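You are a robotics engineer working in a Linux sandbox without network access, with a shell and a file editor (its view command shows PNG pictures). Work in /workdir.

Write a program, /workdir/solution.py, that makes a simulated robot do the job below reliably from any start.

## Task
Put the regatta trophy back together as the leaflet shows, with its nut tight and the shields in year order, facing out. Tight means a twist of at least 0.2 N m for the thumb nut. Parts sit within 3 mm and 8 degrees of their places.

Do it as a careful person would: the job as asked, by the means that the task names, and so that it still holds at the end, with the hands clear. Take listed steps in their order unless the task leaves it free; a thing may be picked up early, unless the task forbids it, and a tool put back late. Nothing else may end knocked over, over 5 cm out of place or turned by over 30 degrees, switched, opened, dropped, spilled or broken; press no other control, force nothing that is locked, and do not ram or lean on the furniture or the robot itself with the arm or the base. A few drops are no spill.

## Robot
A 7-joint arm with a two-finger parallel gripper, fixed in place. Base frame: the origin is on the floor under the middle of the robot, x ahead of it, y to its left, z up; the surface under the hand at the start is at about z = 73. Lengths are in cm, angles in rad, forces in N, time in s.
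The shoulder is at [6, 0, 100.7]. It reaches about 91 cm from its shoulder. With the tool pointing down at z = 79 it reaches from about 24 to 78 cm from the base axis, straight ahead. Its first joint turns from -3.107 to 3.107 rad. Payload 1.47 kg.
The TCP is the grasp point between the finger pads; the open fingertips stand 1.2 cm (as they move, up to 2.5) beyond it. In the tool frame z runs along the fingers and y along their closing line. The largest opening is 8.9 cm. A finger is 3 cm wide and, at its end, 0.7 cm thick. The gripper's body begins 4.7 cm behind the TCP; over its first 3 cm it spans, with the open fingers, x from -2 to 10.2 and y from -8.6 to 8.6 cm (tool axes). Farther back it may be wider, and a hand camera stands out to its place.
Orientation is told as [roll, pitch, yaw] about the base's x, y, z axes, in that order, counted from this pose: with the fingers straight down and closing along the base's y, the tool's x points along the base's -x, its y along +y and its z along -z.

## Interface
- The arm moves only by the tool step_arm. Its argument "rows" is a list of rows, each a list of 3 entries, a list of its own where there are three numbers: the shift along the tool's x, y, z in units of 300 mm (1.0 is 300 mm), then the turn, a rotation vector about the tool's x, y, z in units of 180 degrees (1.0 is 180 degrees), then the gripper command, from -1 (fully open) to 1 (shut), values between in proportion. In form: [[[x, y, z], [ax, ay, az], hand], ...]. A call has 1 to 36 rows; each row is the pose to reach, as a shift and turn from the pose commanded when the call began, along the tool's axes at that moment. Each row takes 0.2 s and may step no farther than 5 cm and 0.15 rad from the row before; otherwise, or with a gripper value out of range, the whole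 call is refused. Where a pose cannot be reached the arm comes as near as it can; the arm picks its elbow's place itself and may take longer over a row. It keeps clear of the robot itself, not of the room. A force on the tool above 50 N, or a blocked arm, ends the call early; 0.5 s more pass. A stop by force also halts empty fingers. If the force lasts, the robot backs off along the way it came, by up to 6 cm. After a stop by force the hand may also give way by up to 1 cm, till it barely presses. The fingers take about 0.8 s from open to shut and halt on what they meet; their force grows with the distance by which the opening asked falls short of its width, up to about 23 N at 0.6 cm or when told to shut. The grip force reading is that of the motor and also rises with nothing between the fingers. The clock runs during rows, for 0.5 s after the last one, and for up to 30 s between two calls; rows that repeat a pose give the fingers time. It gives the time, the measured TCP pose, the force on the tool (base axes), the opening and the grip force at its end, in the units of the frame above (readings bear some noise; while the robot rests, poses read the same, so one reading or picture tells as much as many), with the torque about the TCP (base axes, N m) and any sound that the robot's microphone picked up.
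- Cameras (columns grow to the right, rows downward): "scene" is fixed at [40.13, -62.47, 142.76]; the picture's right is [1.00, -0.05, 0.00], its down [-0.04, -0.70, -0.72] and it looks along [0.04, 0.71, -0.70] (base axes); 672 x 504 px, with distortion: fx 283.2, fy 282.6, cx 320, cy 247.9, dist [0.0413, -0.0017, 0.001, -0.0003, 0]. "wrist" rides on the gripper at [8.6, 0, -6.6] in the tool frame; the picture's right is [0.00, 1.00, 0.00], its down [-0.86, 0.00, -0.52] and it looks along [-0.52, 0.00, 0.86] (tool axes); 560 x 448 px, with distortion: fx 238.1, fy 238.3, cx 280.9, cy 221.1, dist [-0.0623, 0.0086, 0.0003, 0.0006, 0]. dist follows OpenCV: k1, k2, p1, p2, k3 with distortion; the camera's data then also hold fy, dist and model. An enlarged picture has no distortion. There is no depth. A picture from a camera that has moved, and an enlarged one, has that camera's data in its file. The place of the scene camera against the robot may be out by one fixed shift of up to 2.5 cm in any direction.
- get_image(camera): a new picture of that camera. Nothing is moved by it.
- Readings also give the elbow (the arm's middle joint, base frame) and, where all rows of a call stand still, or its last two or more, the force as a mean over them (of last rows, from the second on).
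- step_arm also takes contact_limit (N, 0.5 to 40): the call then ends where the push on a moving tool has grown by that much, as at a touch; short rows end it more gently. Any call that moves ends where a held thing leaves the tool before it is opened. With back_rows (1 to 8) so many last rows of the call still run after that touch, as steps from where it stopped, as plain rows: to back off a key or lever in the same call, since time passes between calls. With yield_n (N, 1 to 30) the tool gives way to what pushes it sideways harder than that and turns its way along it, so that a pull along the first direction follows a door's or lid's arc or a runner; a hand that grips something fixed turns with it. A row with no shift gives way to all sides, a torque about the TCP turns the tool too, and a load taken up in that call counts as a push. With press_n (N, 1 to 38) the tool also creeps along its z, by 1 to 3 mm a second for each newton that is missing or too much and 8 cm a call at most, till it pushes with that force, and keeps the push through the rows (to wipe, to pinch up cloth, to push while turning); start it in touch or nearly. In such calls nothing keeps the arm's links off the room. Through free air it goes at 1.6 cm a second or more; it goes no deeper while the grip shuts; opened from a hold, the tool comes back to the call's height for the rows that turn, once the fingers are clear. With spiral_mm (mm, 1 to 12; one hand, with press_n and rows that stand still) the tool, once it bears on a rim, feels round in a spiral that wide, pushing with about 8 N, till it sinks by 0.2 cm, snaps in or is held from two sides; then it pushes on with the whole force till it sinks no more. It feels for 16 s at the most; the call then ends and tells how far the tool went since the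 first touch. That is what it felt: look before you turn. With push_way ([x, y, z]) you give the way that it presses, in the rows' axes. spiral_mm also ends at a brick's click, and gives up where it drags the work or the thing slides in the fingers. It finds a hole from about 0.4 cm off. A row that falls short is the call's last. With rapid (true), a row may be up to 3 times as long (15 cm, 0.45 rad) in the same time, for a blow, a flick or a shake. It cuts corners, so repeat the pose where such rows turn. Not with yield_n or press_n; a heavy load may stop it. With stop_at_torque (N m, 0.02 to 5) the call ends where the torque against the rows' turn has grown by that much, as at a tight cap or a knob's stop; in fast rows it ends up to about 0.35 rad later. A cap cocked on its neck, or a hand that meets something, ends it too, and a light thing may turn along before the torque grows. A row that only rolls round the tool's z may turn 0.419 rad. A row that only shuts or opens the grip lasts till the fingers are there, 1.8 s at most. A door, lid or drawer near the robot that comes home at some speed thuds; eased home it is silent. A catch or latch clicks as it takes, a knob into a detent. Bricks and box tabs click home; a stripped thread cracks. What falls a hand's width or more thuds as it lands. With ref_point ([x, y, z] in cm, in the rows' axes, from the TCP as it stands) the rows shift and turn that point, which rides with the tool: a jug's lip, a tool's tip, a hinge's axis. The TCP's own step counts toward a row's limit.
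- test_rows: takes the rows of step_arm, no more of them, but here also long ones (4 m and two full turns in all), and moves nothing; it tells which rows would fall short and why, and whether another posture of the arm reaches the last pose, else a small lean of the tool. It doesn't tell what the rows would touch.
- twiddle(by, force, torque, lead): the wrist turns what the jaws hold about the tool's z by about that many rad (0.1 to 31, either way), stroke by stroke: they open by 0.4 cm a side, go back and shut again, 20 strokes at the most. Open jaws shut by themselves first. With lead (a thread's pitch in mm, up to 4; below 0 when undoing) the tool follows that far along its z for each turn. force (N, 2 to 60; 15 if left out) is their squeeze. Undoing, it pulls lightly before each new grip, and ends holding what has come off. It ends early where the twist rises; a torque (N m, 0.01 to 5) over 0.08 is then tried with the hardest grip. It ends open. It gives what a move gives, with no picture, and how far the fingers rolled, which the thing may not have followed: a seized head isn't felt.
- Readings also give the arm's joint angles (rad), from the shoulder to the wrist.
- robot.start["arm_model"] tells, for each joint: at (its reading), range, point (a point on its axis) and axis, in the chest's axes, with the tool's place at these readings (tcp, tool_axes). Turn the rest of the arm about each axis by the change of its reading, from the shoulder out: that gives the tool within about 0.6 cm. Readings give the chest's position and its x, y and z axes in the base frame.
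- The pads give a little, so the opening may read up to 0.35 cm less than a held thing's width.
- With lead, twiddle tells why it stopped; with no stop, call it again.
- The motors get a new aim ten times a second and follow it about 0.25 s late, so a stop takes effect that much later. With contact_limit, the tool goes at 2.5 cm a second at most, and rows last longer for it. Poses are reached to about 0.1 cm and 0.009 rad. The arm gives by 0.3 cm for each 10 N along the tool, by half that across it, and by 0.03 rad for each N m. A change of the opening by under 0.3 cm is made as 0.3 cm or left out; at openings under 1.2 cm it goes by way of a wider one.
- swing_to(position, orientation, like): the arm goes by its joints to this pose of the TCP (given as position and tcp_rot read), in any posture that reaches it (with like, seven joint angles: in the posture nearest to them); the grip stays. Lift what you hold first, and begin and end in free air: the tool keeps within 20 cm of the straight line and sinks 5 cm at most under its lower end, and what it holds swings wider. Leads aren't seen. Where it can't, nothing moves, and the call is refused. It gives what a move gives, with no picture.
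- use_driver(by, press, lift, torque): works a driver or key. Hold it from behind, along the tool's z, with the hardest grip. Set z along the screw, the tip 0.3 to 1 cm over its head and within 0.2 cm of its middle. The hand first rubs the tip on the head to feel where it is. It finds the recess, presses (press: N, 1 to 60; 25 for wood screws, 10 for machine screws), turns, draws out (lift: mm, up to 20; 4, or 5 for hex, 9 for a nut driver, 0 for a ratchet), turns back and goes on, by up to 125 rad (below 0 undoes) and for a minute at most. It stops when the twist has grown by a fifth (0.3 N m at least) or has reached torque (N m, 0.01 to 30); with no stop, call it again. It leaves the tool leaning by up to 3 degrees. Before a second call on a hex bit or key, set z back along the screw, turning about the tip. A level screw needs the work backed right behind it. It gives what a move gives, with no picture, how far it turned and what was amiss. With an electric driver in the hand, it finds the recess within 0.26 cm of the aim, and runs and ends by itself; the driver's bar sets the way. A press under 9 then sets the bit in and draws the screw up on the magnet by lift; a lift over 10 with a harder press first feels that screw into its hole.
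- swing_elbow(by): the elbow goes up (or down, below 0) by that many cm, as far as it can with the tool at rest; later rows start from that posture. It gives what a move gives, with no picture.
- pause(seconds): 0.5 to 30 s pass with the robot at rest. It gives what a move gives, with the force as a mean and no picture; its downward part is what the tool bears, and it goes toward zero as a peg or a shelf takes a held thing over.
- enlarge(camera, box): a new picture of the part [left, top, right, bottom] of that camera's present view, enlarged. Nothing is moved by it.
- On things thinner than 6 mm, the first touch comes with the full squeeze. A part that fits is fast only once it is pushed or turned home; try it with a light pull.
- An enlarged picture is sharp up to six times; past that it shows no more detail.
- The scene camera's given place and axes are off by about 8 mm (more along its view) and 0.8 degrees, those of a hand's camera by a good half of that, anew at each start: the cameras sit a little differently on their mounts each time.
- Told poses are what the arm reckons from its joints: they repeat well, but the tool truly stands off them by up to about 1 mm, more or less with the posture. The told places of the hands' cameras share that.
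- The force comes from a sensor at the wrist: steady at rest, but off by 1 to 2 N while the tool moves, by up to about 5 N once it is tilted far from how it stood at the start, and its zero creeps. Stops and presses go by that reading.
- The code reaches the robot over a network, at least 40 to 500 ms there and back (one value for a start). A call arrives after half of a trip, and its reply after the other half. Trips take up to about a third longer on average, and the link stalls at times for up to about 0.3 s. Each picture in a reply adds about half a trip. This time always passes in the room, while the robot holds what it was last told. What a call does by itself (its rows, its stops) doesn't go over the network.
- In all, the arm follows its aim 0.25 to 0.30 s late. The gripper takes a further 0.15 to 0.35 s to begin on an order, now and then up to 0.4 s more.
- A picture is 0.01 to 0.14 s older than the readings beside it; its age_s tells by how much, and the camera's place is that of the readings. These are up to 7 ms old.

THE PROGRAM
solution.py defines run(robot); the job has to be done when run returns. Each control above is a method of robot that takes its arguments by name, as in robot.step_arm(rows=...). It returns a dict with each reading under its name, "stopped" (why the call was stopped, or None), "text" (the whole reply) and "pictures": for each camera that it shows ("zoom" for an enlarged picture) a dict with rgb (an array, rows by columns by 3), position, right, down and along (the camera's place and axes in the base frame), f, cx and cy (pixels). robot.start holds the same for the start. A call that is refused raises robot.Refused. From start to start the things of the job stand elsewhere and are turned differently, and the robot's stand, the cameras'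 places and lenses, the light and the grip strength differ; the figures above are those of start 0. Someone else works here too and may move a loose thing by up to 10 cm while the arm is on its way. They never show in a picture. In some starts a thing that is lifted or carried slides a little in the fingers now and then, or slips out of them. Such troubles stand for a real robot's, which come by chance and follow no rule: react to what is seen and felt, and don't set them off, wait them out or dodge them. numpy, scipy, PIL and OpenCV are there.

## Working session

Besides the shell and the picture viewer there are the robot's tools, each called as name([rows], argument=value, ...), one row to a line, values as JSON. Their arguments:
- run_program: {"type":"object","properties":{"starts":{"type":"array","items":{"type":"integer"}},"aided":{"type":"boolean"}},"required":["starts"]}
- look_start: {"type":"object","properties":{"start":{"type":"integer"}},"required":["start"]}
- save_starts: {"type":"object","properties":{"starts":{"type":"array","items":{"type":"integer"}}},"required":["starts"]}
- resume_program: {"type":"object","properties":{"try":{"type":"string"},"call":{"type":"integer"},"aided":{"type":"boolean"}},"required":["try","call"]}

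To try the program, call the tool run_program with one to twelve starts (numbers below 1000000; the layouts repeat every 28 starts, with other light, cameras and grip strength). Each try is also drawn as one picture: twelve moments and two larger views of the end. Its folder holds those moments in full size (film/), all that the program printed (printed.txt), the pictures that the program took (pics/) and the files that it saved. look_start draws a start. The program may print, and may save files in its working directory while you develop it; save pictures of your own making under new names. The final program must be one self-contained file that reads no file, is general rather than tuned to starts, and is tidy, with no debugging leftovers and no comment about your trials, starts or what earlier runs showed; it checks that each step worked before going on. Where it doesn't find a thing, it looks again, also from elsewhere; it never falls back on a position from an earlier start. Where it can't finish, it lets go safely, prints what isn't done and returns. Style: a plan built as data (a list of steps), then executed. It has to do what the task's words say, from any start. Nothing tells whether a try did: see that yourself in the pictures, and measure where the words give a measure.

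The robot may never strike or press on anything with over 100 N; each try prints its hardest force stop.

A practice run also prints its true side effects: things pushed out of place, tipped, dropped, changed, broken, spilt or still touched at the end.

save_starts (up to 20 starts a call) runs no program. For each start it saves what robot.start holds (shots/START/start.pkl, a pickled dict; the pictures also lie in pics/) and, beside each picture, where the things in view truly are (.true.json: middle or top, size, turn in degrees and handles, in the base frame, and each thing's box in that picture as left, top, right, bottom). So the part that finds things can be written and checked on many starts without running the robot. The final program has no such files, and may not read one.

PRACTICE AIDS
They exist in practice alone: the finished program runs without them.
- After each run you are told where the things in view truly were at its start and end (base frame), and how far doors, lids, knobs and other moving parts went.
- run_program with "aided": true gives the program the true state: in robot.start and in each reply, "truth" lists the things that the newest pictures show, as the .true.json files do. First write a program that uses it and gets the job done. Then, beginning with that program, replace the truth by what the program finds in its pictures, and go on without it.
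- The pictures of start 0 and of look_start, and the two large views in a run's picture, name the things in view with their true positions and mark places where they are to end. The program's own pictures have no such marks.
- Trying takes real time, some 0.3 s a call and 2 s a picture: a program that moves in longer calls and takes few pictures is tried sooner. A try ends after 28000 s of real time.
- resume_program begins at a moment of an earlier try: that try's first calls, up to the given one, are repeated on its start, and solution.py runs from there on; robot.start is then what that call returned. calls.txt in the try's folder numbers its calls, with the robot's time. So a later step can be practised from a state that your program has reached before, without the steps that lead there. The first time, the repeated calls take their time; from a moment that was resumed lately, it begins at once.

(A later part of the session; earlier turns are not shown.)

```bash
cd /workdir && ls && cat build.sh && wc -l src/* && cat src/a_head.py src/g_sight.py
```

```text
__pycache__
base.py
build.sh
dev_arm.py
dev_log.py
dev_run.py
dev_slide.py
dev_sweep.py
dev_x.py
dump.py
ed.py
lib.py
meas.py
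mock.py
montage.py
old
p1.py
p2.py
pics
pk.py
runs
shots
solution.py
src
start0
sum.sh
t1.py
t10.py
t11.py
t12.py
t13.py
t14.py
t15.py
t16.py
t17.py
t18.py
t19.py
t2.py
t20.py
t21.py
t22.py
t23.py
t24.py
t25.py
t26.py
t27.py
t28.py
t29.py
t3.py
t30.py
t31.py
t32.py
t33.py
t34.py
t35.py
t36.py
t37.py
t38.py
t39.py
t4.py
t40.py
t41.py
t42.py
t5.py
t6.py
t7.py
t8.py
t9.py
tmp
#!/bin/bash
cd /workdir; cat src/[a-z]_*.py "$@" > solution.py; python -m py_compile solution.py && wc -l solution.py
  129 src/a_head.py
   65 src/b_arm.py
  103 src/c_shape.py
  201 src/d_parts.py
  225 src/e_view.py
  235 src/f_motion.py
  337 src/g_sight.py
  519 src/h_job.py
 1814 total
"""Puts the regatta trophy back together, step by step as its leaflet shows.

Lengths are in cm, angles in rad, forces in N.  A pose is a 4 x 4 matrix.
"""
from collections import namedtuple
from contextlib import suppress
from functools import lru_cache
from itertools import cycle, product

import cv2
import numpy as np
from scipy.optimize import linear_sum_assignment
from scipy.signal import detrend
from scipy.spatial import ConvexHull
from scipy.spatial.transform import Rotation

TABLE = 73.0
UP = np.array([0.0, 0.0, 1.0])


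class Trouble(Exception):
    """Something did not go as planned."""


class Refusal(Trouble):
    """The robot would not do what it was told."""


class Defeat(Exception):
    """The job cannot be finished."""


class Missing(Trouble):
    """A thing is not where it was believed to be."""

    def __init__(self, thing, news="is not where it was"):
        super().__init__(f"the {thing.name} {news}")
        self.thing = thing


# ---------------------------------------------------------------- poses

def pose(position=(0, 0, 0), turn=(0, 0, 0)):
    """The pose with this position and this rotation vector."""
    T = np.eye(4)
    T[:3, :3] = cv2.Rodrigues(np.array(turn, float))[0]
    T[:3, 3] = position
    return T


def upright(x=0.0, y=0.0, z=0.0, yaw=0.0):
    return pose((x, y, z), (0, 0, yaw))


def inverse(T):
    out = np.eye(4)
    out[:3, :3] = T[:3, :3].T
    out[:3, 3] = -T[:3, :3].T @ T[:3, 3]
    return out


def apply(T, points):
    return np.asarray(points, float) @ T[:3, :3].T + T[:3, 3]


def turn_of(T):
    return Rotation.from_matrix(T[:3, :3]).as_rotvec()


def yaw_of(T):
    return float(np.arctan2(-T[0, 1], T[1, 1]))


def raised(T, height):
    return pose((0, 0, height)) @ T


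def slid(T, goal):
    """A pose, slid and turned on level ground to where another is."""
    out = upright(yaw=yaw_of(goal @ inverse(T))) @ T
    out[:2, 3] = goal[:2, 3]
    return out


def wrap(angle):
    return (angle + np.pi) % (2 * np.pi) - np.pi


def unit(v):
    return v / np.maximum(np.linalg.norm(v, axis=-1, keepdims=True), 1e-12)


def highest(entries):
    """Of some tuples, the one that begins with the greatest number."""
    return max(entries, key=lambda entry: entry[0])


def gap_between(A, B):
    """Distance and angle from one pose to another."""
    D = inverse(A) @ B
    return float(np.linalg.norm(D[:3, 3])), float(np.linalg.norm(turn_of(D)))


DOWNWARD = pose(turn=(0, np.pi, 0))


def tool_pose(position, yaw, lean=0.0):
    """The tool pointing down; a lean above 0 lifts the side that bears the camera."""
    return upright(*position, yaw) @ pose(turn=(0, lean, 0)) @ DOWNWARD


class Frame:
    """A pose within a parent frame.  A fit moves `local` about the expected pose, `home`."""

    def __init__(self, local=np.eye(4), parent=None):
        self.put(local, parent)

    def put(self, local, parent=None):
        self.local, self.home, self.parent = local, local, parent

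    @property
    def pose(self):
        return self.local if self.parent is None else self.parent.pose @ self.local

    @property
    def chain(self):
        return [self] + ([] if self.parent is None else self.parent.chain)


# ---------------------------------------------------------------- seeing

# Slacks: how far a pose is likely to be off, along and about its three axes.
STILL = (0.1, 0.1, 0.04, 0.002, 0.002, 0.006)  # a thing on the table that has not stirred
STANDING = (0.6, 0.6, 0.04, 0.002, 0.002, 0.06)  # one that may have
FALLEN = (0.6, 0.6, 0.2, 0.06, 0.06, 0.1)  # a part that has come down by itself
SEATED = (0.06, 0.06, 0.03, 0.04, 0.03, 0.03)  # a part in its seat
EDGE_ON = (0.06, 0.06, 0.03, 0.04, 0.002, 0.03)  # the same, where the camera cannot see it tip
LET_GO = (0.1, 0.1, 0.3, 0.06, 0.05, 0.04)  # a part that has just been let go in its seat
ASIDE = (0.1, 0.3, 0.1, 0.002, 0.002, 0.002)  # the fingers, as the camera sees them
WOBBLE = (0.04, 0.04, 0.04, 0.001, 0.001, 0.001)  # a told camera pose
MOUNTING = (0.8, 0.8, 0.8, 0.01, 0.01, 0.01)  # the camera on its bracket
ROUGH = (1.2, 0.9, 0.6, 0.4, 0.3, 0.2)  # how far edges are sought, round by round
COARSE = (0.6, 0.4, 0.25, 0.15, 0.08, 0.05, 0.05)
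FINE = (0.15, 0.08, 0.05, 0.05)
SEEN, SURE = 0.52, 0.65  # the least support for a thing that is expected, and for one that is not
SWEEPS = (55, 1), (42, -1), (62, -1), (48, 1)  # the radius of a sweep, and the side that the camera is on
SIDELONG = (0, -0.4), (0, -0.2), (np.pi, 0.9), (0.5, -0.4), (-0.5, -0.4), (np.pi, 0.7), (0, 0)  # turns and leans
LETTERED = 0.08  # the least ripple of log brightness across a year
ALL_ROUND = upright(30, 10, TABLE), (65, 90)  # the middle and the span of all that the arm reaches
WORKTOP = upright(-5, -15), (60, 36)  # the same for the table, in the leaflet's frame


def about(slack, T):
    """A slack that is given along the room's axes, along those of a pose."""
    return np.sqrt(np.square(np.reshape(slack, (2, 3))) @ np.square(T[:3, :3])).ravel()


class Eye:
    """The camera on the hand."""

    def __init__(self, arm):
        self.arm, self.mount = arm, Frame()
        self.lens = View(arm.robot.start["pictures"]["wrist"], self.mount)
        self.on_tool = inverse(arm.hand.pose) @ self.lens.local

    def look(self, points=None, margin=0.0):
        """A new picture; enlarged to these points and a margin round them, if they are given."""
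        arm = self.arm
        if points is None:
            picture = arm.robot.get_image(camera="wrist")["pictures"]["wrist"]
        else:
            around = (points[:, None] + margin * np.vstack([np.eye(3), -np.eye(3)])).reshape(-1, 3)
            pixels = self.lens.project(around, arm.hand.pose @ self.on_tool @ self.mount.local)
            low, high = np.clip([pixels.min(0), pixels.max(0)], 0, self.lens.size)
            half = self.lens.size * max(((high - low) / self.lens.size).max(), 0.2) / 2
            middle = np.clip((low + high) / 2, half, self.lens.size - half)
            corners = [int(value) for value in np.r_[middle - half, middle + half]]
            picture = arm.robot.enlarge(camera="wrist", box=corners)["pictures"]["zoom"]
        view = View(picture, self.mount, things=arm.things)
        arm.align(view.local @ inverse(self.on_tool))
        view.hand = [(fingers(arm.width), arm.hand.pose)]
        return view

    def centre(self):
        """Finds where the middle between the empty fingers lies for the camera."""
        arm = self.arm
        pads = Thing("pads", Kind(Shape(fingers(arm.width).corners[:2], spacing=0.15)), parent=arm.hand)
        view = self.look(pads.corners, 1.0)
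        view.hand = view.things = ()
        fit([(view, pads)], {pads: ASIDE}, (0.3, 0.2, 0.15, 0.1) + FINE[1:])
        if view.support(pads) > 0.7:
            self.on_tool = pose((0, -pads.local[1, 3], 0)) @ self.on_tool
            arm.align(view.local @ inverse(self.on_tool))

    def go(self, T):
        """Takes the hand to a pose in free air, if the arm can get there."""
        arm = self.arm
        stance = arm.posture(T, 0.0, arm.width)
        if not stance or arm.clearance(T, arm.width, arm.cargo(), stance.angles) < 2.5:
            return False
        try:
            arm.travel(stance)
        except Missing:
            raise
        except Trouble:
            return False
        return True

    def visit(self, point, distance, yaw, leans):
        """Takes the camera to where it sees the point from this distance, clear of the fingers."""
        for lean in leans:
            T = tool_pose((0, 0, 0), yaw, lean)
            T[:3, 3] = point - apply(T @ self.on_tool, distance * unit(np.array([0.0, -0.25, 1.0])))
            if self.go(T):
                return True
        return False

    def look_round(self, point, distance, points, margin, count=2):
        """Pictures from above that show these points, with the camera on different sides."""
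        views, heading = [], self.arm.linkage.bearing(point)
        for turn, lean in ((1.57, 0.1), (-1.57, 0.1), (0.6, 0.3), (-0.6, 0.3), (2.6, -0.2), (-2.6, -0.2)):
            if len(views) < count and any(self.visit(point, distance + extra, heading + turn, (lean, 0.45, -0.35))
                                          for extra in (0, 8)):
                view = self.look(points, margin)
                views += [view] * bool(view.shows(points).mean() > 0.1)
        return views

    def sweep(self, radius, side):
        """Pictures of all that lies before the robot, from high up."""
        arm, views = self.arm, []
        arm.rise(max(TABLE + 37 - arm.hand.pose[2, 3], 0))
        bearings = np.radians(np.arange(-50, 101, 25))
        if arm.linkage.bearing(arm.hand.pose[:3, 3]) > bearings.mean():
            bearings = bearings[::-1]
        for bearing in bearings:
            x, y = arm.linkage.shoulder[:2] + radius * np.array([np.cos(bearing), np.sin(bearing)])
            if self.go(tool_pose((x, y, TABLE + 40), bearing + side * 1.57, 0.3)):
                views.append(self.look())
        return views


class Scout:
    """Finds the things and keeps track of them."""

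    def __init__(self, arm):
        self.arm, self.eye = arm, Eye(arm)
        self.things = {name: Thing(name, kind) for name, kind in LOOSE.items()}
        self.shields = [Thing(name, SHIELD, slot, self.things["strip"]) for name, slot in zip(ENAMELS, STRIP_SLOTS)]
        rig = [Thing(name, kind, slot @ kind.sag, self.things["block"]) for name, (kind, slot) in RIG.items()]
        self.things.update({thing.name: thing for thing in self.shields + rig})
        self.calibrated, self.sweeps = False, cycle(SWEEPS)

    def group(self, thing):
        """This thing and what stands on it."""
        return [other for other in self.things.values() if thing in other.chain]

    def enter(self, thing, known=True):
        """Enters a thing, with what stands on it, among those that the arm minds; or strikes it out."""
        group = self.group(thing)
        self.arm.things[:] = [other for other in self.arm.things if other not in group] + (group if known else [])

    def refit(self, views, thing, reaches=COARSE, slack=None):
        """Fits a thing, and all that stands together with it, to the pictures."""
        root = thing.chain[-1]
        group, tries = self.group(root), []
        start = [other.local for other in group]
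        loose = STANDING if root.standing and root.home[2, 3] < TABLE + 0.1 else FALLEN
        for freedom, rounds, favour in ((STILL, FINE, 0.03), (loose, reaches, 0.0)):
            for other, local in zip(group, start):
                other.local = local
            slacks = dict.fromkeys(group, SEATED) | {root: about(freedom, root.home)} | (slack or {})
            fit([(view, other) for view in views for other in group], slacks, rounds)
            tries.append((support(views, group) + support(views, [thing]) + 2 * favour,
                          [other.local for other in group]))
        for other, local in zip(group, highest(tries)[1]):
            other.local = local
        root.home = slid(root.home, root.local)
        if thing.parent and support(views, [thing]) < 0.75:
            self.retilt(views, thing, slacks[thing])

    @staticmethod
    def retilt(views, part, slack):
        """Fits a part in its seat anew from several tilts, as it may lean any way there."""
        tries = [(support(views, [part]) + 0.03, part.local)]
        for tilt in circle(0.035, 0, 6):
            part.local = part.home @ pose(turn=tilt)
            fit([(view, part) for view in views], {part: slack}, FINE)
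            tries.append((support(views, [part]), part.local))
        part.local = highest(tries)[1]

    def confirm(self, views, thing, reaches=COARSE, slack=None):
        """Refits a thing that has to be where it is believed to be, as has all that carries it."""
        root = thing.chain[-1]
        before = {other: (other.home, other.local) for other in self.group(root)}
        self.refit(views, thing, reaches, slack)
        for other in dict.fromkeys([root, thing]):
            if support(views, self.group(other)) < SEEN:
                for member, (home, local) in before.items():
                    member.home, member.local = home, local
                raise Missing(other)

    def merit(self, views, thing):
        """How well the pictures bear a thing out, by its edges and colour, and how well it could be there."""
        merit = support(views, self.group(thing))
        if thing.kind.round:
            top = circle(0.95, thing.shape.vertices[:, 2].max() + 0.03, 16)
            hues = [hue for hue in (view.hue(thing, top) for view in views) if hue is not None]
            stray = min((np.linalg.norm(hue - thing.hue) for hue in hues), default=0.0)
            merit -= 0.5 * np.clip(stray - 0.35, 0, 0.6)
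        if thing.parent:
            return merit + 0.05 - 0.5 * max(gap_between(thing.home, thing.local)[0] - 0.6, 0)
        points = apply(raised(thing.pose, 0.3), thing.shape.points[::4])
        gap = min((other.shape.distance(apply(inverse(other.pose), points), 1.0)
                   for other in self.arm.things if thing not in other.chain), default=1.0)
        return merit - 0.4 * (gap < -0.25)

    def places(self, views, thing, ground, span, rests, floor=None):
        """Where a thing may be lying within a level area, by a quick look."""
        found = []
        for rest in rests:
            thing.put(rest)
            spins = not (thing.kind.round and abs(rest[2, 2]) > 0.9)
            found += [(T @ rest, None) for T in scan(views, self.group(thing), ground, span, spins,
                                                     3 if floor else 8, floor)]
        return found

    def rank(self, views, thing, places):
        """Fits a thing at each of these places.  Gives the merits and the fitted places, the best first."""
        mount, group, ranking = self.eye.mount, self.group(thing), []
        mounting = mount.local
        self.enter(thing)
        for local, parent in places:
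            thing.put(local, parent)
            near = [view for view in views if view.shows(thing.corners, thing).mean() > 0.1]
            slack = {thing: LET_GO if parent else about((1.0, 1.0, 0.04, 0.002, 0.002, 0.1), local)}
            if not self.calibrated:
                mount.local, slack[mount] = mounting, MOUNTING
            fit([(view, other) for view in near for other in group], slack, ROUGH[2 * self.calibrated:])
            fitted = thing.local if parent else slid(local, thing.local)
            ranking.append((self.merit(near, thing), fitted, parent, mount.local))
        ranking.sort(key=lambda entry: -entry[0])
        mount.local = ranking[0][3]
        return [entry[:3] for entry in ranking]

    def single_out(self, thing, ranking, least=SURE):
        """Looks closely at the likeliest places for a thing.  Tells whether it is at one of them."""
        for merit, *place in ranking[:3]:
            if merit < least - 0.2:
                break
            thing.put(*place)
            views = self.eye.look_round(thing.middle, 23 + thing.shape.radius, thing.corners, 4.0)
            rivals = [other for _, *other in ranking
                      if gap_between(Frame(*other).pose, thing.pose)[0] < thing.shape.radius + 2]
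            thing.put(*self.rank(views, thing, rivals)[0][1:])
            self.refit(views, thing, slack={thing: LET_GO} if thing.parent else None)
            if self.merit(views, thing) > least:
                if thing.kind is SHIELD and not thing.standing:
                    self.read_shields(views, [thing])
                return True
        return False

    def find(self, views, thing, ground, span):
        """Puts a thing at its likeliest place on the table.  Tells whether it is there."""
        ranking = self.rank(views, thing, self.places(views, thing, ground, span, [np.eye(4)]))
        best, T, _ = ranking[0]
        rival = max((merit for merit, other, _ in ranking if max(gap_between(T, other)) > 1), default=0.0)
        thing.put(T)
        if self.calibrated:
            found = best > max(0.7, rival + 0.2) or self.single_out(thing, ranking, SURE - 0.05)
        else:
            found = best > SEEN
        self.enter(thing, found)
        return found

    def searches(self, point):
        """Sets of pictures with the ground that they cover: round a point first, then of everything."""
        area = upright(*point[:2], TABLE)
        yield self.eye.look_round(area[:3, 3], 40, apply(area, circle(19, 0)), 1.0), area, (22, 22)
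        for radius, side in SWEEPS[:3]:
            yield self.eye.sweep(radius, side), self.things["leaflet"].pose @ WORKTOP[0], WORKTOP[1]

    def seek(self, thing, hints=()):
        """Looks for a thing that is not where it was; hints are seats that it may have dropped into."""
        was, point = (thing.local, thing.parent), thing.middle
        tall = not thing.kind.grips
        self.enter(thing, tall)
        for count, (views, ground, span) in enumerate(self.searches(point)):
            places = self.places(views, thing, ground, span, thing.kind.rests)
            for floor in () if tall else map(self.things.get, ("plinth", "strip", "block")):
                *half, top = floor.shape.corners[0].max(0)
                places += self.places(views, thing, raised(floor.pose, top), half, thing.kind.rests, floor)
            if self.single_out(thing, self.rank(views, thing, places + list(hints)), SURE - 0.03 * count):
                return
            thing.put(*was)
            self.enter(thing, tall)
        raise Defeat(f"the {thing.name} is nowhere to be seen")

    def calibrate(self):
        """Finds how the camera sits on its bracket, from pictures of the plinth from all sides."""
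        plinth, mount, views = self.things["plinth"], self.eye.mount, []
        heading = self.arm.linkage.bearing(plinth.middle)
        for turn, lean in ((0.9, 0), (1.6, 0.5), (2.4, -0.1), (3.14, 0.6), (3.9, -0.1), (4.7, 0.5), (5.4, 0)):
            if self.eye.visit(apply(plinth.pose, (0, 0, 4)), 27, heading + turn, (lean, 0.2)):
                view, tries = self.eye.look(plinth.corners, 1.5), []
                for x, y, _ in [(0, 0, 0), *circle(1.3, 0, 8)]:
                    view.local = pose((x, y, 0)) @ view.home
                    fit([(view, plinth)], {view: (1, 1, 1, 0.02, 0.02, 0.02)}, ROUGH + (0.1,))
                    tries.append((view.support(plinth), view.local))
                best, view.local = highest(tries)
                if best > SEEN:
                    views.append(view)
                slack = {mount: MOUNTING, plinth: (3, 3, 0.03, 0.001, 0.001, 0.1)} | dict.fromkeys(views, WOBBLE)
                fit([(view, plinth) for view in views], slack, (0.1, 0.1, 0.05))
        if len(views) < 4 or max(gap_between(view.home, view.local)[0] for view in views) > 0.25:
            raise Trouble("the pictures of the plinth do not agree")
        plinth.put(slid(plinth.home, plinth.local))
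        self.calibrated = True

    @staticmethod
    def read_shields(views, shields):
        """Turns each shield so that its year is on its -y side, and tells them apart by their enamels.

        Gives the number of years that show.
        """
        faces = [[face for face in (view.face(shield) for view in views) if face] for shield in shields]
        if not all(faces):
            return 0
        places, misfits, years = [], [], 0
        for shield, (ripple, side, hue) in zip(shields, map(highest, faces)):
            front = ripple > LETTERED
            places.append((shield.home @ (HALF_TURN if front == (side > 0) else np.eye(4)), shield.parent))
            misfits.append([np.square(hue - other.hue).sum() if front else 0.01 * (other is not shield)
                            for other in shields])
            years += front
        for i, j in zip(*linear_sum_assignment(misfits)):
            shields[j].put(*places[i])
        return years

    def read_row(self, base):
        """Reads the shields that stand in a row on a base.  Tells whether enough of their years have shown."""
        views, row = [], np.vstack([shield.corners for shield in self.shields])
        for first, side in product((0, 2, 4), (1.57, -1.57)):
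            if any(self.eye.visit(row.mean(0), distance, yaw_of(base.pose) + side + turn, [lean])
                   for (turn, lean), distance in product(SIDELONG[first:], (26, 33))):
                views.append(self.eye.look(row, 2.5))
                self.confirm(views[-1:], base)
                if self.read_shields(views, self.shields) >= len(self.shields) - 1:
                    return True
        return False

    def survey(self):
        """Looks for the things that are not yet known, in one sweep.  Tells whether all are known now."""
        arm, things = self.arm, self.things
        views = self.eye.sweep(*next(self.sweeps))
        if not self.calibrated:
            arm.things.clear()
            for name in ("plinth", "leaflet", "block"):
                if not self.find(views, things[name], *ALL_ROUND):
                    raise Trouble(f"the {name} is not in sight")
            arm.bounds[1:] = [Thing("furniture", kind, parent=things["leaflet"]) for kind in (FURNITURE, CLUTTER)]
            self.calibrate()
            for name in ("leaflet", "block"):
                self.refit(views, things[name], ROUGH)
        ground, span = things["leaflet"].pose @ WORKTOP[0], WORKTOP[1]
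        return all([things[name] in arm.things or self.find(views, things[name], ground, span) for name in LOOSE])
```

```bash
cd /workdir && cat src/h_job.py
```

```text
# ---------------------------------------------------------------- the job

# A step puts a part in its seat on a base, or looks.  The stroke is the way from first touch to the seat.
Step = namedtuple("Step", "action part base seat stroke", defaults=(None,) * 4)

PLAN = [
    Step("survey"),
    Step("read", base="strip"),
    Step("slot", "blue shield", "plinth", upright(0.0, -4.5, 3.4), 1.2),  # 2017
    Step("slot", "white shield", "plinth", upright(-4.2, -4.5, 3.4), 1.2),  # 2016
    Step("slot", "red shield", "plinth", upright(-8.4, -4.5, 3.4), 1.2),  # 2015
    Step("slot", "yellow shield", "plinth", upright(4.2, -4.5, 3.4), 1.2),  # 2018
    Step("slot", "green shield", "plinth", upright(8.4, -4.5, 3.4), 1.2),  # 2019
    Step("proofread", base="plinth"),
    Step("thread", "round tier", "plinth", upright(0, 0.7, 3.4), 11.1),
    Step("thread", "bell foot", "plinth", upright(0, 0.7, 5.2), 9.3),
    Step("thread", "column", "plinth", upright(0, 0.7, 6.8), 7.7),
    Step("thread", "sea disc", "plinth", upright(0, 0.7, 9.4), 5.1),
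    Step("thread", "hull", "plinth", upright(0, 0.7, 10.6), 3.9),
    Step("screw", "thumb nut", "plinth", upright(0, 0.7, 13.2), 1.3),
    Step("slot", "rudder", "hull", upright(7.6, 0, 2.6), 4.0),
    Step("slot", "mainsail", "hull", upright(-2.9, 0, 2.6), 2.2),
    Step("slot", "jib", "hull", upright(-6.0, 0, 2.6), 2.2),
    Step("review", base="plinth"),
]
MOUNTS = {step.part: step for step in PLAN if step.part}

# Where a part can be put: a seat on a base, or with no base a pose on the table.  The part is let
# go `short` above it, with the hand leaning by no more than `lean`.
Spot = namedtuple("Spot", "base seat stroke short lean", defaults=(0.0, 0.0, np.inf))

GAPS = (0.2, -0.05)  # the gap that the hand keeps from other things, and the one that it may make do with
TWIST, PITCH = 0.3, 1.0  # the nut's torque in N m, and its thread's lead in mm
ATTEMPTS = 12


def level(T):
    """A tool pose, rolled about the TCP till the fingers close along a level line, if they nearly do."""
    line = T[:3, 1]
    out = pose(turn=np.cross(line, unit(line * (1, 1, 0))) * (abs(line[2]) < 0.37)) @ T
    out[:3, 3] = T[:3, 3]
    return out


def spins(part):
    """The turns about its own z that leave a part the same."""
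    return [upright(yaw=k * np.pi / 8) for k in range(16 if part.kind.round else 1)]


def mishaps(spot):
    """The places in which a part may end if it is lost at a spot: in it, half way in, or leaning in its mouth."""
    leaning = [pose((0, 0, -0.4), (lean, 0, 0)) @ upright(z=spot.stroke) for lean in (-0.3, 0.3)]
    ways = [np.eye(4), upright(z=spot.stroke / 2), *leaning] if spot.base else [np.eye(4)]
    return [(spot.seat @ way, spot.base) for way in ways]


class Job:
    """Carries out the steps of the plan."""

    def __init__(self, robot):
        self.arm = Arm(robot)
        self.scout = Scout(self.arm)
        self.eye, self.things = self.scout.eye, self.scout.things
        self.grip, self.hold = None, Frame()  # the hold is how far the part is from where the grip would have it
        self.lost, self.hints = [], {}
        self.misses, self.unsure = 0, False  # of the held part: tries to seat it, and whether it may have slid
        self.tight = False

    # ------------------------------------------------------------ choosing

    def free_ground(self, part):
        """The two places on the table that are best for putting a part down."""
        grid = apply(self.things["leaflet"].pose,
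                     [(x, y, 0) for x in range(-36, 31, 3) for y in range(-40, -15, 3)])
        taken = np.vstack([apply(thing.pose, thing.shape.points[::5])
                           for thing in self.arm.things if thing is not part])
        room = np.linalg.norm(grid[:, None, :2] - taken[:, :2], axis=2).min(1) - part.shape.radius
        merit = np.minimum(room, 8) - 0.2 * np.abs([self.arm.linkage.radius(point) - 50 for point in grid])
        first = grid[merit.argmax()]
        return first, grid[np.argmax(merit - 50 * (np.linalg.norm(grid - first, axis=1) < 10))]

    def occupant(self, step):
        """The step of another part that stands in this step's slot; or None."""
        return next((MOUNTS[shield.name] for shield in self.scout.shields
                     if shield.name != step.part and shield.parent is self.things[step.base]
                     and gap_between(shield.local, step.seat)[0] < 2), None)

    def spots(self, step):
        """Lists of spots for a part: first its seat, then others from which it can be taken anew."""
        part, base = self.things[step.part], self.things[step.base]

        def in_slot(holder, seat):
            return [Spot(holder, seat, step.stroke, short) for short in np.arange(0, step.stroke - 0.55, 0.3)]

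        def on_table(rests):
            return [Spot(None, upright(*point[:2], TABLE, yaw) @ pose(-apply(rest, part.shape.middle) * (1, 1, 0))
                         @ rest) for point in self.free_ground(part) for rest in rests
                    for yaw in np.arange(1 if part.kind.round and abs(rest[2, 2]) > 0.9 else 12) * np.pi / 6]

        def free(spot):
            T = Frame(spot.seat, spot.base).pose
            return max(gap_between(T, part.pose)) > 1 and all(
                distance_between(other.shape, other.pose, part.shape, T, 1.0) > 0.15
                for other in self.arm.things if other not in (part, spot.base))

        if step.action == "slot":
            holder, slots = (self.things["strip"], STRIP_SLOTS) if part.kind is SHIELD \
                else (self.things["block"], [RIG[part.name][1]])
            yield [] if self.occupant(step) else in_slot(base, step.seat)
            stands = [(holder, slot @ turn) for slot in slots for turn in (np.eye(4), HALF_TURN)]
            for others in (stands, [(base, step.seat @ HALF_TURN)]):
                yield [spot for stand in others for spot in filter(free, in_slot(*stand))]
            yield list(filter(free, on_table(part.kind.rests)))
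        else:
            yield [Spot(base, step.seat, step.stroke, short, 0.06 if step.action == "screw" else np.inf)
                   for short in (0.0, 0.25)]
            yield list(filter(free, on_table(part.kind.rests[:1])))
            yield list(filter(free, on_table(part.kind.rests[1:2])))

    def best_spot(self, part, spots, tool, width, least):
        """The cheapest way to put a part down with the tool at this pose in its frame."""
        options = [(3 * spot.short, raised(Frame(spot.seat @ spin, spot.base).pose, spot.short) @ tool,
                    spot._replace(seat=spot.seat @ spin)) for spot in spots for spin in spins(part)]
        options = [option for option in options if awkwardness(option[1]) < option[2].lean]
        return self.arm.cheapest(options, opening(width), (part, inverse(tool)), least)

    def best_pick(self, part, grip, least):
        """The cheapest way to take a part with this grip."""
        options = [(grip.cost, level(part.pose @ spin @ grip.tool), spin @ grip.tool) for spin in spins(part)]
        return self.arm.cheapest(options, opening(grip.width), (part, inverse(grip.tool)), least)

    def choose_grip(self, step):
        """The grip that best serves both to take a part and to put it down, and the stance for taking it."""
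        part = self.things[step.part]
        picks = {}
        for spots in self.spots(step):
            for least in GAPS:
                if least not in picks:
                    picks[least] = [(*self.best_pick(part, grip, least), grip) for grip in part.kind.grips]
                lowest, choice = np.inf, None
                for cost, stance, tool, grip in sorted(picks[least], key=lambda pick: pick[0]):
                    if cost < lowest:
                        cost += self.best_spot(part, spots, grip.tool, grip.width, least)[0]
                    if cost < lowest:
                        lowest, choice = cost, (grip._replace(tool=tool), stance)
                if choice:
                    return choice
        return None, None

    def choose_spot(self, step, skip):
        """The best spot for the held part, but for the first `skip` lists of them, and the stance there."""
        part, hold = self.arm.cargo()
        for spots in list(self.spots(step))[skip:]:
            for least in GAPS:
                _, stance, spot = self.best_spot(part, spots, inverse(hold), self.arm.width, least)
                if stance:
                    return spot, stance
        raise Trouble(f"the {part.name} can be put nowhere")

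    # ------------------------------------------------------------ taking

    def surround(self, part, grip, stance):
        """Brings the open fingers round a part, with a look at it before and after."""
        arm, scout, eye = self.arm, self.scout, self.eye
        arm.set_jaws(opening(grip.width))
        arm.travel(stance)
        if grip.width < THIN:
            eye.centre()
        slack = {part: EDGE_ON} if part.parent and grip.width < THIN else None
        scout.confirm([eye.look(), eye.look(part.corners, 2.5)], part, slack=slack)
        tool = level(part.pose @ grip.tool)
        arm.reach(raised(tool, stance.rise))
        low = underside(fingers(grip.width), tool) < underside(part.shape, part.pose) + 0.3  # so feel for the ground
        stopped = arm.move(raised(tool, -0.7 * low), 0.2 if low else 0.5, contact_limit=4 if low else 6)
        if arm.hand.pose[2, 3] > tool[2, 3] + 0.5:
            scout.confirm([eye.look()], part)
            arm.refused.append(stance.angles)
            raise Trouble(f"the fingers did not get round the {part.name}: {stopped}")
        if stopped:
            arm.rise(0.1 + fingertips(grip.width) - fingertips(arm.width))
        elif low:
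            arm.move(tool)
        scout.confirm([eye.look(part.corners, 2.5)], part, COARSE[1:], slack)
        if np.linalg.norm((arm.hand.pose - part.pose @ grip.tool)[:2, 3]) > 0.5:
            raise Trouble(f"the {part.name} has shifted")

    def drag(self, part):
        """Draws a lying part toward free ground, under the shut fingertips.  Tells whether it could try."""
        arm, goal, back = self.arm, self.free_ground(part)[0], apply(part.pose, part.shape.points.mean(0))

        def room(way):
            return min(distance_between(other.shape, other.pose, part.shape, pose(way) @ part.pose, 6.0)
                       for other in arm.things if other is not part)

        ways = [way for way in circle(5.0, 0, 16) if min(room(way / 4), room(way)) > min(room(0 * way), 0.5)]
        ways.sort(key=lambda way: np.linalg.norm(back + way - goal) - 2 * room(way))
        for lean, way, yaw in product(LEANS, ways[:4], np.arange(8) * np.pi / 4):
            T = pinch(*back, 0.0, yaw, lean)
            path = [pose(shift) @ T for shift in (6 * UP, 3 * UP, 0 * UP, way / 2, way, way + 6 * UP)]
            if all(arm.clearance(point, 0.0, skip=part, most=1.0) > GAPS[0] for point in path):
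                stance = arm.posture(T, 6.0, 0.0, part)
                if stance and arm.linkage.ease(arm.linkage.solve(path[4], stance.angles[2], stance.angles)) > 0.1:
                    arm.set_jaws(0.0)
                    arm.travel(stance)
                    arm.move(raised(T, -1.0), 0.25, contact_limit=3)
                    arm.move(pose(way) @ arm.hand.pose, 0.3, press_n=6, push_way=list(-arm.hand.pose[2, :3]))
                    arm.rise(6.0, 1.0)
                    return True
        return False

    def grasp(self, part, grip):
        """Shuts the fingers on a part, and takes it as the arm's load."""
        arm = self.arm
        arm.load_width = grip.width
        arm.set_jaws(0.0)
        if not max(grip.width / 2, grip.width - 0.9) < arm.reading["width"] < opening(grip.width) - 0.2:
            raise Missing(part, "is not between the fingers")
        D = inverse(arm.hand.pose) @ part.pose @ grip.tool
        self.hold.put(pose((D[0, 3], 0, D[2, 3]), (0, turn_of(D)[1], 0)), arm.hand)
        part.put(inverse(grip.tool), self.hold)
        arm.load, arm.load_width, self.grip = part, arm.reading["width"], grip

    def fetch(self, step):
        """Takes a part and lifts it clear."""
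        arm, part = self.arm, self.things[step.part]
        self.hints[part] = mishaps(Spot(part.parent, part.home, step.stroke)) if part.parent else []
        grip, stance = self.choose_grip(step)
        if not grip:
            if part.parent is None and self.drag(part):
                raise Missing(part, "had to be drawn into the open")
            arm.leeway += 2.5
            raise Missing(part, "offers no grip")
        self.surround(part, grip, stance)
        self.grasp(part, grip)
        self.misses, self.unsure = 0, False
        arm.reach(raised(arm.hand.pose, stance.rise), 1.0)
        self.refit_load(self.slides())

    # ------------------------------------------------------------ holding

    def overlap(self):
        """How far the held part reaches up between the fingers."""
        return self.arm.load.corners[:, 2].max() - underside(fingers(self.arm.width), self.arm.hand.pose)

    def slipped(self, depth, turn=0.0):
        """The hold, if the part had slid down and turned between the fingers."""
        return pose(-depth * self.arm.hand.pose[2, :3] * (1, 0, 1), (0, turn, 0)) @ self.hold.local

    def slides(self):
        """The holds that the part may have slid and turned into."""
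        return [self.slipped(depth, turn) for depth in np.arange(0, self.overlap(), 0.2)
                for turn in (0.0, -0.06, 0.06, -0.13, 0.13) if depth < 1.2 or not turn]

    def tilts(self):
        """The holds that the part may have turned into, if its foot is as low as it is believed to be."""
        part, hand = self.arm.load, self.arm.hand.pose
        foot = underside(part.shape, part.pose)
        return [self.slipped(underside(part.shape, hand @ self.slipped(0.0, turn) @ part.local) - foot, turn)
                for turn in np.arange(-0.25, 0.25, 0.1 / (hand[2, 3] - foot))]

    def shifts(self):
        """The holds that the part may be in, if it is upright and as low as it is believed to be."""
        return [self.hold.local @ self.arm.load.local @ upright(x) @ inverse(self.arm.load.local)
                for x in np.arange(-1, 1, 0.1)]

    def refit_load(self, others, doubt=0.27, play=3.0):
        """Finds by sight how the part sits in the fingers: as it did, or beyond doubt near one of the other holds."""
        arm, part, hold = self.arm, self.arm.load, self.hold
        view, home = self.eye.look(part.corners, 1.5), hold.home

        def attempt(start, turning=play):
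            hold.put(start, arm.hand)
            slack = np.multiply(self.grip.slack, (1, 1, 1, 1, turning, 1))
            fit([(view, part)], {hold: slack}, (2.5 * slack[0],) + FINE[1:])
            return view.support(part) + view.support(part, across=True), hold.local, hold.local

        share, _, local = attempt(home, 1.0)
        _, hold.home, hold.local = highest([(share + doubt, home, local), *map(attempt, others * (share < 1.65))])
        self.unsure |= hold.home is not home

    # ------------------------------------------------------------ putting

    def tool_over(self, spot, height, shift=(0, 0)):
        """The tool's pose with the held part this high over a spot."""
        goal = Frame(spot.seat @ upright(*shift), spot.base).pose
        return raised(goal, height) @ inverse(self.arm.cargo()[1])

    def offset(self, spot):
        """Where the held part is, from a spot on a base."""
        return (inverse(spot.base.pose @ spot.seat) @ self.arm.load.pose)[:3, 3]

    def sound(self, spot, rise):
        """Finds by touch, beside the slot, how low the held part hangs, and then by sight where its foot is.

        A stubby part, or one that has all but left the fingers, is gripped anew while it stands there.
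        """
        arm, part, grip = self.arm, self.arm.load, self.grip
        beside = max((0, 0.75), (0, -0.75), key=lambda shift: arm.clearance(
            self.tool_over(spot, spot.stroke, shift), arm.width, skip=part))
        arm.reach(self.tool_over(spot, rise), 1.0)
        arm.reach(self.tool_over(spot, rise, beside))
        arm.move(self.tool_over(spot, spot.stroke - 3, beside), 0.2, contact_limit=3)
        self.hold.put(self.slipped(self.offset(spot)[2] - spot.stroke), arm.hand)
        anew = part.shape.radius < 5 or self.overlap() < 1
        if anew:
            arm.load = None
            part.put(part.pose)
            arm.set_jaws(grip.width + 0.85)
            arm.move(part.pose @ grip.tool, 0.3, contact_limit=4)
            self.grasp(part, grip)
        arm.rise(1.2)
        self.refit_load(self.shifts() if anew else self.tilts(), doubt=0.05, play=1.0)

    def line_up(self, spot, stance):
        """Brings the held part over the mouth of a seat, by sight of both."""
        arm, scout, part, base = self.arm, self.scout, self.arm.load, spot.base.chain[-1]
        scout.confirm([self.eye.look(base.corners, 1.0)], base)
        arm.reach(self.tool_over(spot, spot.short + stance.rise))
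        if arm.move(self.tool_over(spot, spot.stroke + 1.5), 0.5, contact_limit=6):
            self.unsure = True
            arm.rise(1.5)
        self.refit_load(self.slides())
        scout.confirm([self.eye.look(part.corners, 3.5)], base, (0.25,) + FINE)
        if self.grip.width < THIN and (self.unsure or self.misses):
            self.sound(spot, spot.short + stance.rise)
        if arm.clearance(self.tool_over(spot, spot.short), opening(arm.width), skip=part, most=1.0) < GAPS[1] - 0.15:
            raise Trouble(f"the {part.name} has slid too far for this stance")
        arm.reach(self.tool_over(spot, spot.stroke + 1.2), 0.25, contact_limit=6)

    def insert(self, spot):
        """Lowers the held part into its seat, feeling round for the way where it sticks."""
        arm, shift = self.arm, (0, 0)
        stopped = arm.move(self.tool_over(spot, spot.stroke - 0.5), 0.12, contact_limit=7)
        for _ in range(4):
            if not stopped:
                arm.move(self.tool_over(spot, spot.short, shift), 0.25, contact_limit=7)
            before = self.offset(spot)[2]
            if before < spot.short + 0.4:
                return
            if before > spot.stroke + 0.3 and self.grip.width < THIN:
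                break  # it hangs lower than was thought
            caught = arm.call("step_arm", rows=[[[0, 0, 0], [0, 0, 0], 1.0]] * 3, press_n=6,
                              spiral_mm=min(3 + self.misses, 6), push_way=list(-arm.hand.pose[2, :3]))
            stopped, (*shift, height) = None, self.offset(spot)
            if caught and before - 0.15 < height < min(spot.stroke - 0.3, spot.short + 1.3):
                return  # it is home, and sits lower in the fingers than was thought
            if height < -0.7 or not caught and height > before - 0.7 and height > spot.short + 0.4:
                break
        raise Trouble(f"the {arm.load.name} does not go in")

    def tighten(self, nut):
        """Turns the nut between the fingers down its thread till it is tight."""
        arm = self.arm
        arm.load, arm.jaws, arm.load_width = None, 1.0, nut.kind.grips[0].width
        for _ in range(6):
            stopped = arm.call("twiddle", by=20, torque=TWIST, lead=PITCH)
            if stopped:
                break
        self.tight = "rose to the torque" in (stopped or "")

    def leave(self, part, spot, rise):
        """Lets go of a part, goes up, and looks whether it sits as it should."""
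        arm, scout = self.arm, self.scout
        arm.load, seat = None, spot.seat @ part.kind.sag if spot.base else spot.seat
        part.put(seat, spot.base)
        arm.set_jaws(opening(arm.load_width))
        arm.reach(raised(arm.hand.pose, rise), 1.0)
        slack = {part: LET_GO} if spot.base else None
        with suppress(Missing):
            scout.confirm([self.eye.look(part.corners, 2.5)], part, slack=slack)
            if not spot.base or self.sits(part, spot.seat):
                return
        part.put(seat, spot.base)
        scout.confirm(self.eye.look_round(part.middle, 24, part.corners, 3.0), part, slack=slack)
        if spot.base and not self.sits(part, spot.seat):
            part.put(part.local, spot.base)

    def deliver(self, skip):
        """Puts the held part in its seat or, if it cannot go there as it is held, down for a new grip."""
        arm, part = self.arm, self.arm.load
        step = MOUNTS[part.name]
        spot, stance = self.choose_spot(step, skip)
        self.hints[part] += mishaps(spot)
        arm.travel(stance)
        try:
            if spot.base is None:
                self.refit_load(self.slides())
                arm.move(self.tool_over(spot, -0.3), 0.25, contact_limit=3)
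            elif step.action == "screw":
                self.line_up(spot, stance)
                arm.move(self.tool_over(spot, 0.0), 0.1, contact_limit=3)
                part.put(raised(spot.seat, self.offset(spot)[2]), spot.base)
                self.tighten(part)
            else:
                self.line_up(spot, stance)
                self.insert(spot)
        except Trouble as trouble:
            self.misses += not isinstance(trouble, Missing)
            raise
        self.leave(part, spot, stance.rise)

    def retighten(self, step):
        """Takes hold of the nut where it sits on its stud, and turns it on."""
        part = self.things[step.part]
        grip = part.kind.grips[0]
        part.put(raised(step.seat, part.local[2, 3] - step.seat[2, 3]), part.parent)
        _, stance, tool = self.best_pick(part, grip, GAPS[1])
        if not stance:
            raise Trouble("the nut is out of reach")
        self.surround(part, grip._replace(tool=tool), stance)
        self.tighten(part)
        self.leave(part, Spot(part.parent, step.seat), stance.rise)

    # ------------------------------------------------------------ checking

    @staticmethod
    def sits(part, seat):
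        shift, turn = gap_between(seat, part.local)
        return shift < 0.28 and (np.arccos(min(part.local[2, 2], 1.0)) if part.kind.round else turn) < 0.13

    def done(self, step):
        part = self.things[step.part]
        return (part.parent is self.things[step.base] and part not in self.lost and self.sits(part, step.seat)
                and (self.tight or step.action != "screw"))

    def proofread(self, base):
        """Reads the shields on the trophy, and puts right those that are out of order or face inward."""
        steps = [MOUNTS[name] for name in ENAMELS]
        if all(map(self.mount, steps)):
            self.scout.read_row(base)
        return all(map(self.done, steps))

    def review(self, base):
        """Looks the whole trophy over, and puts back what has come out of its slot."""
        steps = [step for step in PLAN if step.action == "slot"]
        if not all(map(self.mount, steps)):
            return False
        whole = np.vstack([thing.corners for thing in self.scout.group(base)])
        views = self.eye.look_round(apply(base.pose, (0, 0, 12)), 38, whole, 1.0)
        self.scout.confirm(views, base)
        for part in (self.things[step.part] for step in steps):
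            close = support(views, [part]) < SEEN and self.eye.look_round(part.middle, 28, part.corners, 3.0)
            if close:
                self.scout.confirm(close, part)
        return True

    # ------------------------------------------------------------ carrying out

    def mount(self, step):
        """Does what a part needs next on its way to its seat.  Tells whether it is there."""
        if self.done(step):
            return True
        if step.action == "screw" and self.things[step.part].parent is self.things[step.base]:
            self.retighten(step)
        else:
            if not self.arm.load:
                self.fetch(self.occupant(step) or step)
            self.deliver(int(self.misses % 4 == 3))
        return self.done(step)

    def attempt(self, step):
        """Has one go at a step.  Tells whether it is done."""
        while self.lost:
            self.scout.seek(self.lost[-1], self.hints.get(self.lost[-1], ()))
            self.lost.pop()
        if step.part:
            return self.mount(step)
        if step.action == "survey":
            return self.scout.survey()
        look = {"read": self.scout.read_row, "proofread": self.proofread, "review": self.review}[step.action]
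        return look(self.things[step.base])

    def carry_out(self, step):
        """Works at a step till it is done; after a mishap, backs off and goes on from how things are."""
        shaken = False
        self.arm.refused, self.arm.leeway = [], 0.0
        for _ in range(ATTEMPTS):
            try:
                if shaken:
                    self.arm.retreat()
                shaken = False
                if self.attempt(step):
                    return
            except Trouble as trouble:
                print(f"{trouble}; trying again")
                shaken = True
                if isinstance(trouble, Missing) and trouble.thing not in self.lost:
                    self.lost.append(trouble.thing)
        raise Defeat(f"too many attempts to {step.action} the {step.part or step.base or 'table'} have failed")

    def let_go(self):
        """Puts down what the hand holds, and takes the hand clear."""
        arm = self.arm
        for task in (arm.retreat, lambda: arm.load and self.deliver(1), self.lower_load, arm.retreat,
                     lambda: arm.rise(8)):
            try:
                task()
            except Trouble as trouble:
                print(trouble)

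    def lower_load(self):
        """Lowers a held part till it touches something, and lets it stand there."""
        arm, part = self.arm, self.arm.load
        if part:
            arm.move(raised(arm.hand.pose, TABLE - part.corners[:, 2].min()), 0.5, contact_limit=4)
            part.put(part.pose)
            arm.load = None


def run(robot):
    job = Job(robot)
    try:
        for step in PLAN:
            job.carry_out(step)
    except Defeat as defeat:
        print(f"Stopping: {defeat}.")
        job.let_go()
    undone = [name for name, step in MOUNTS.items() if not job.done(step)]
    print(f"Not done: {', '.join(undone)}." if undone else "The trophy is together.")
```

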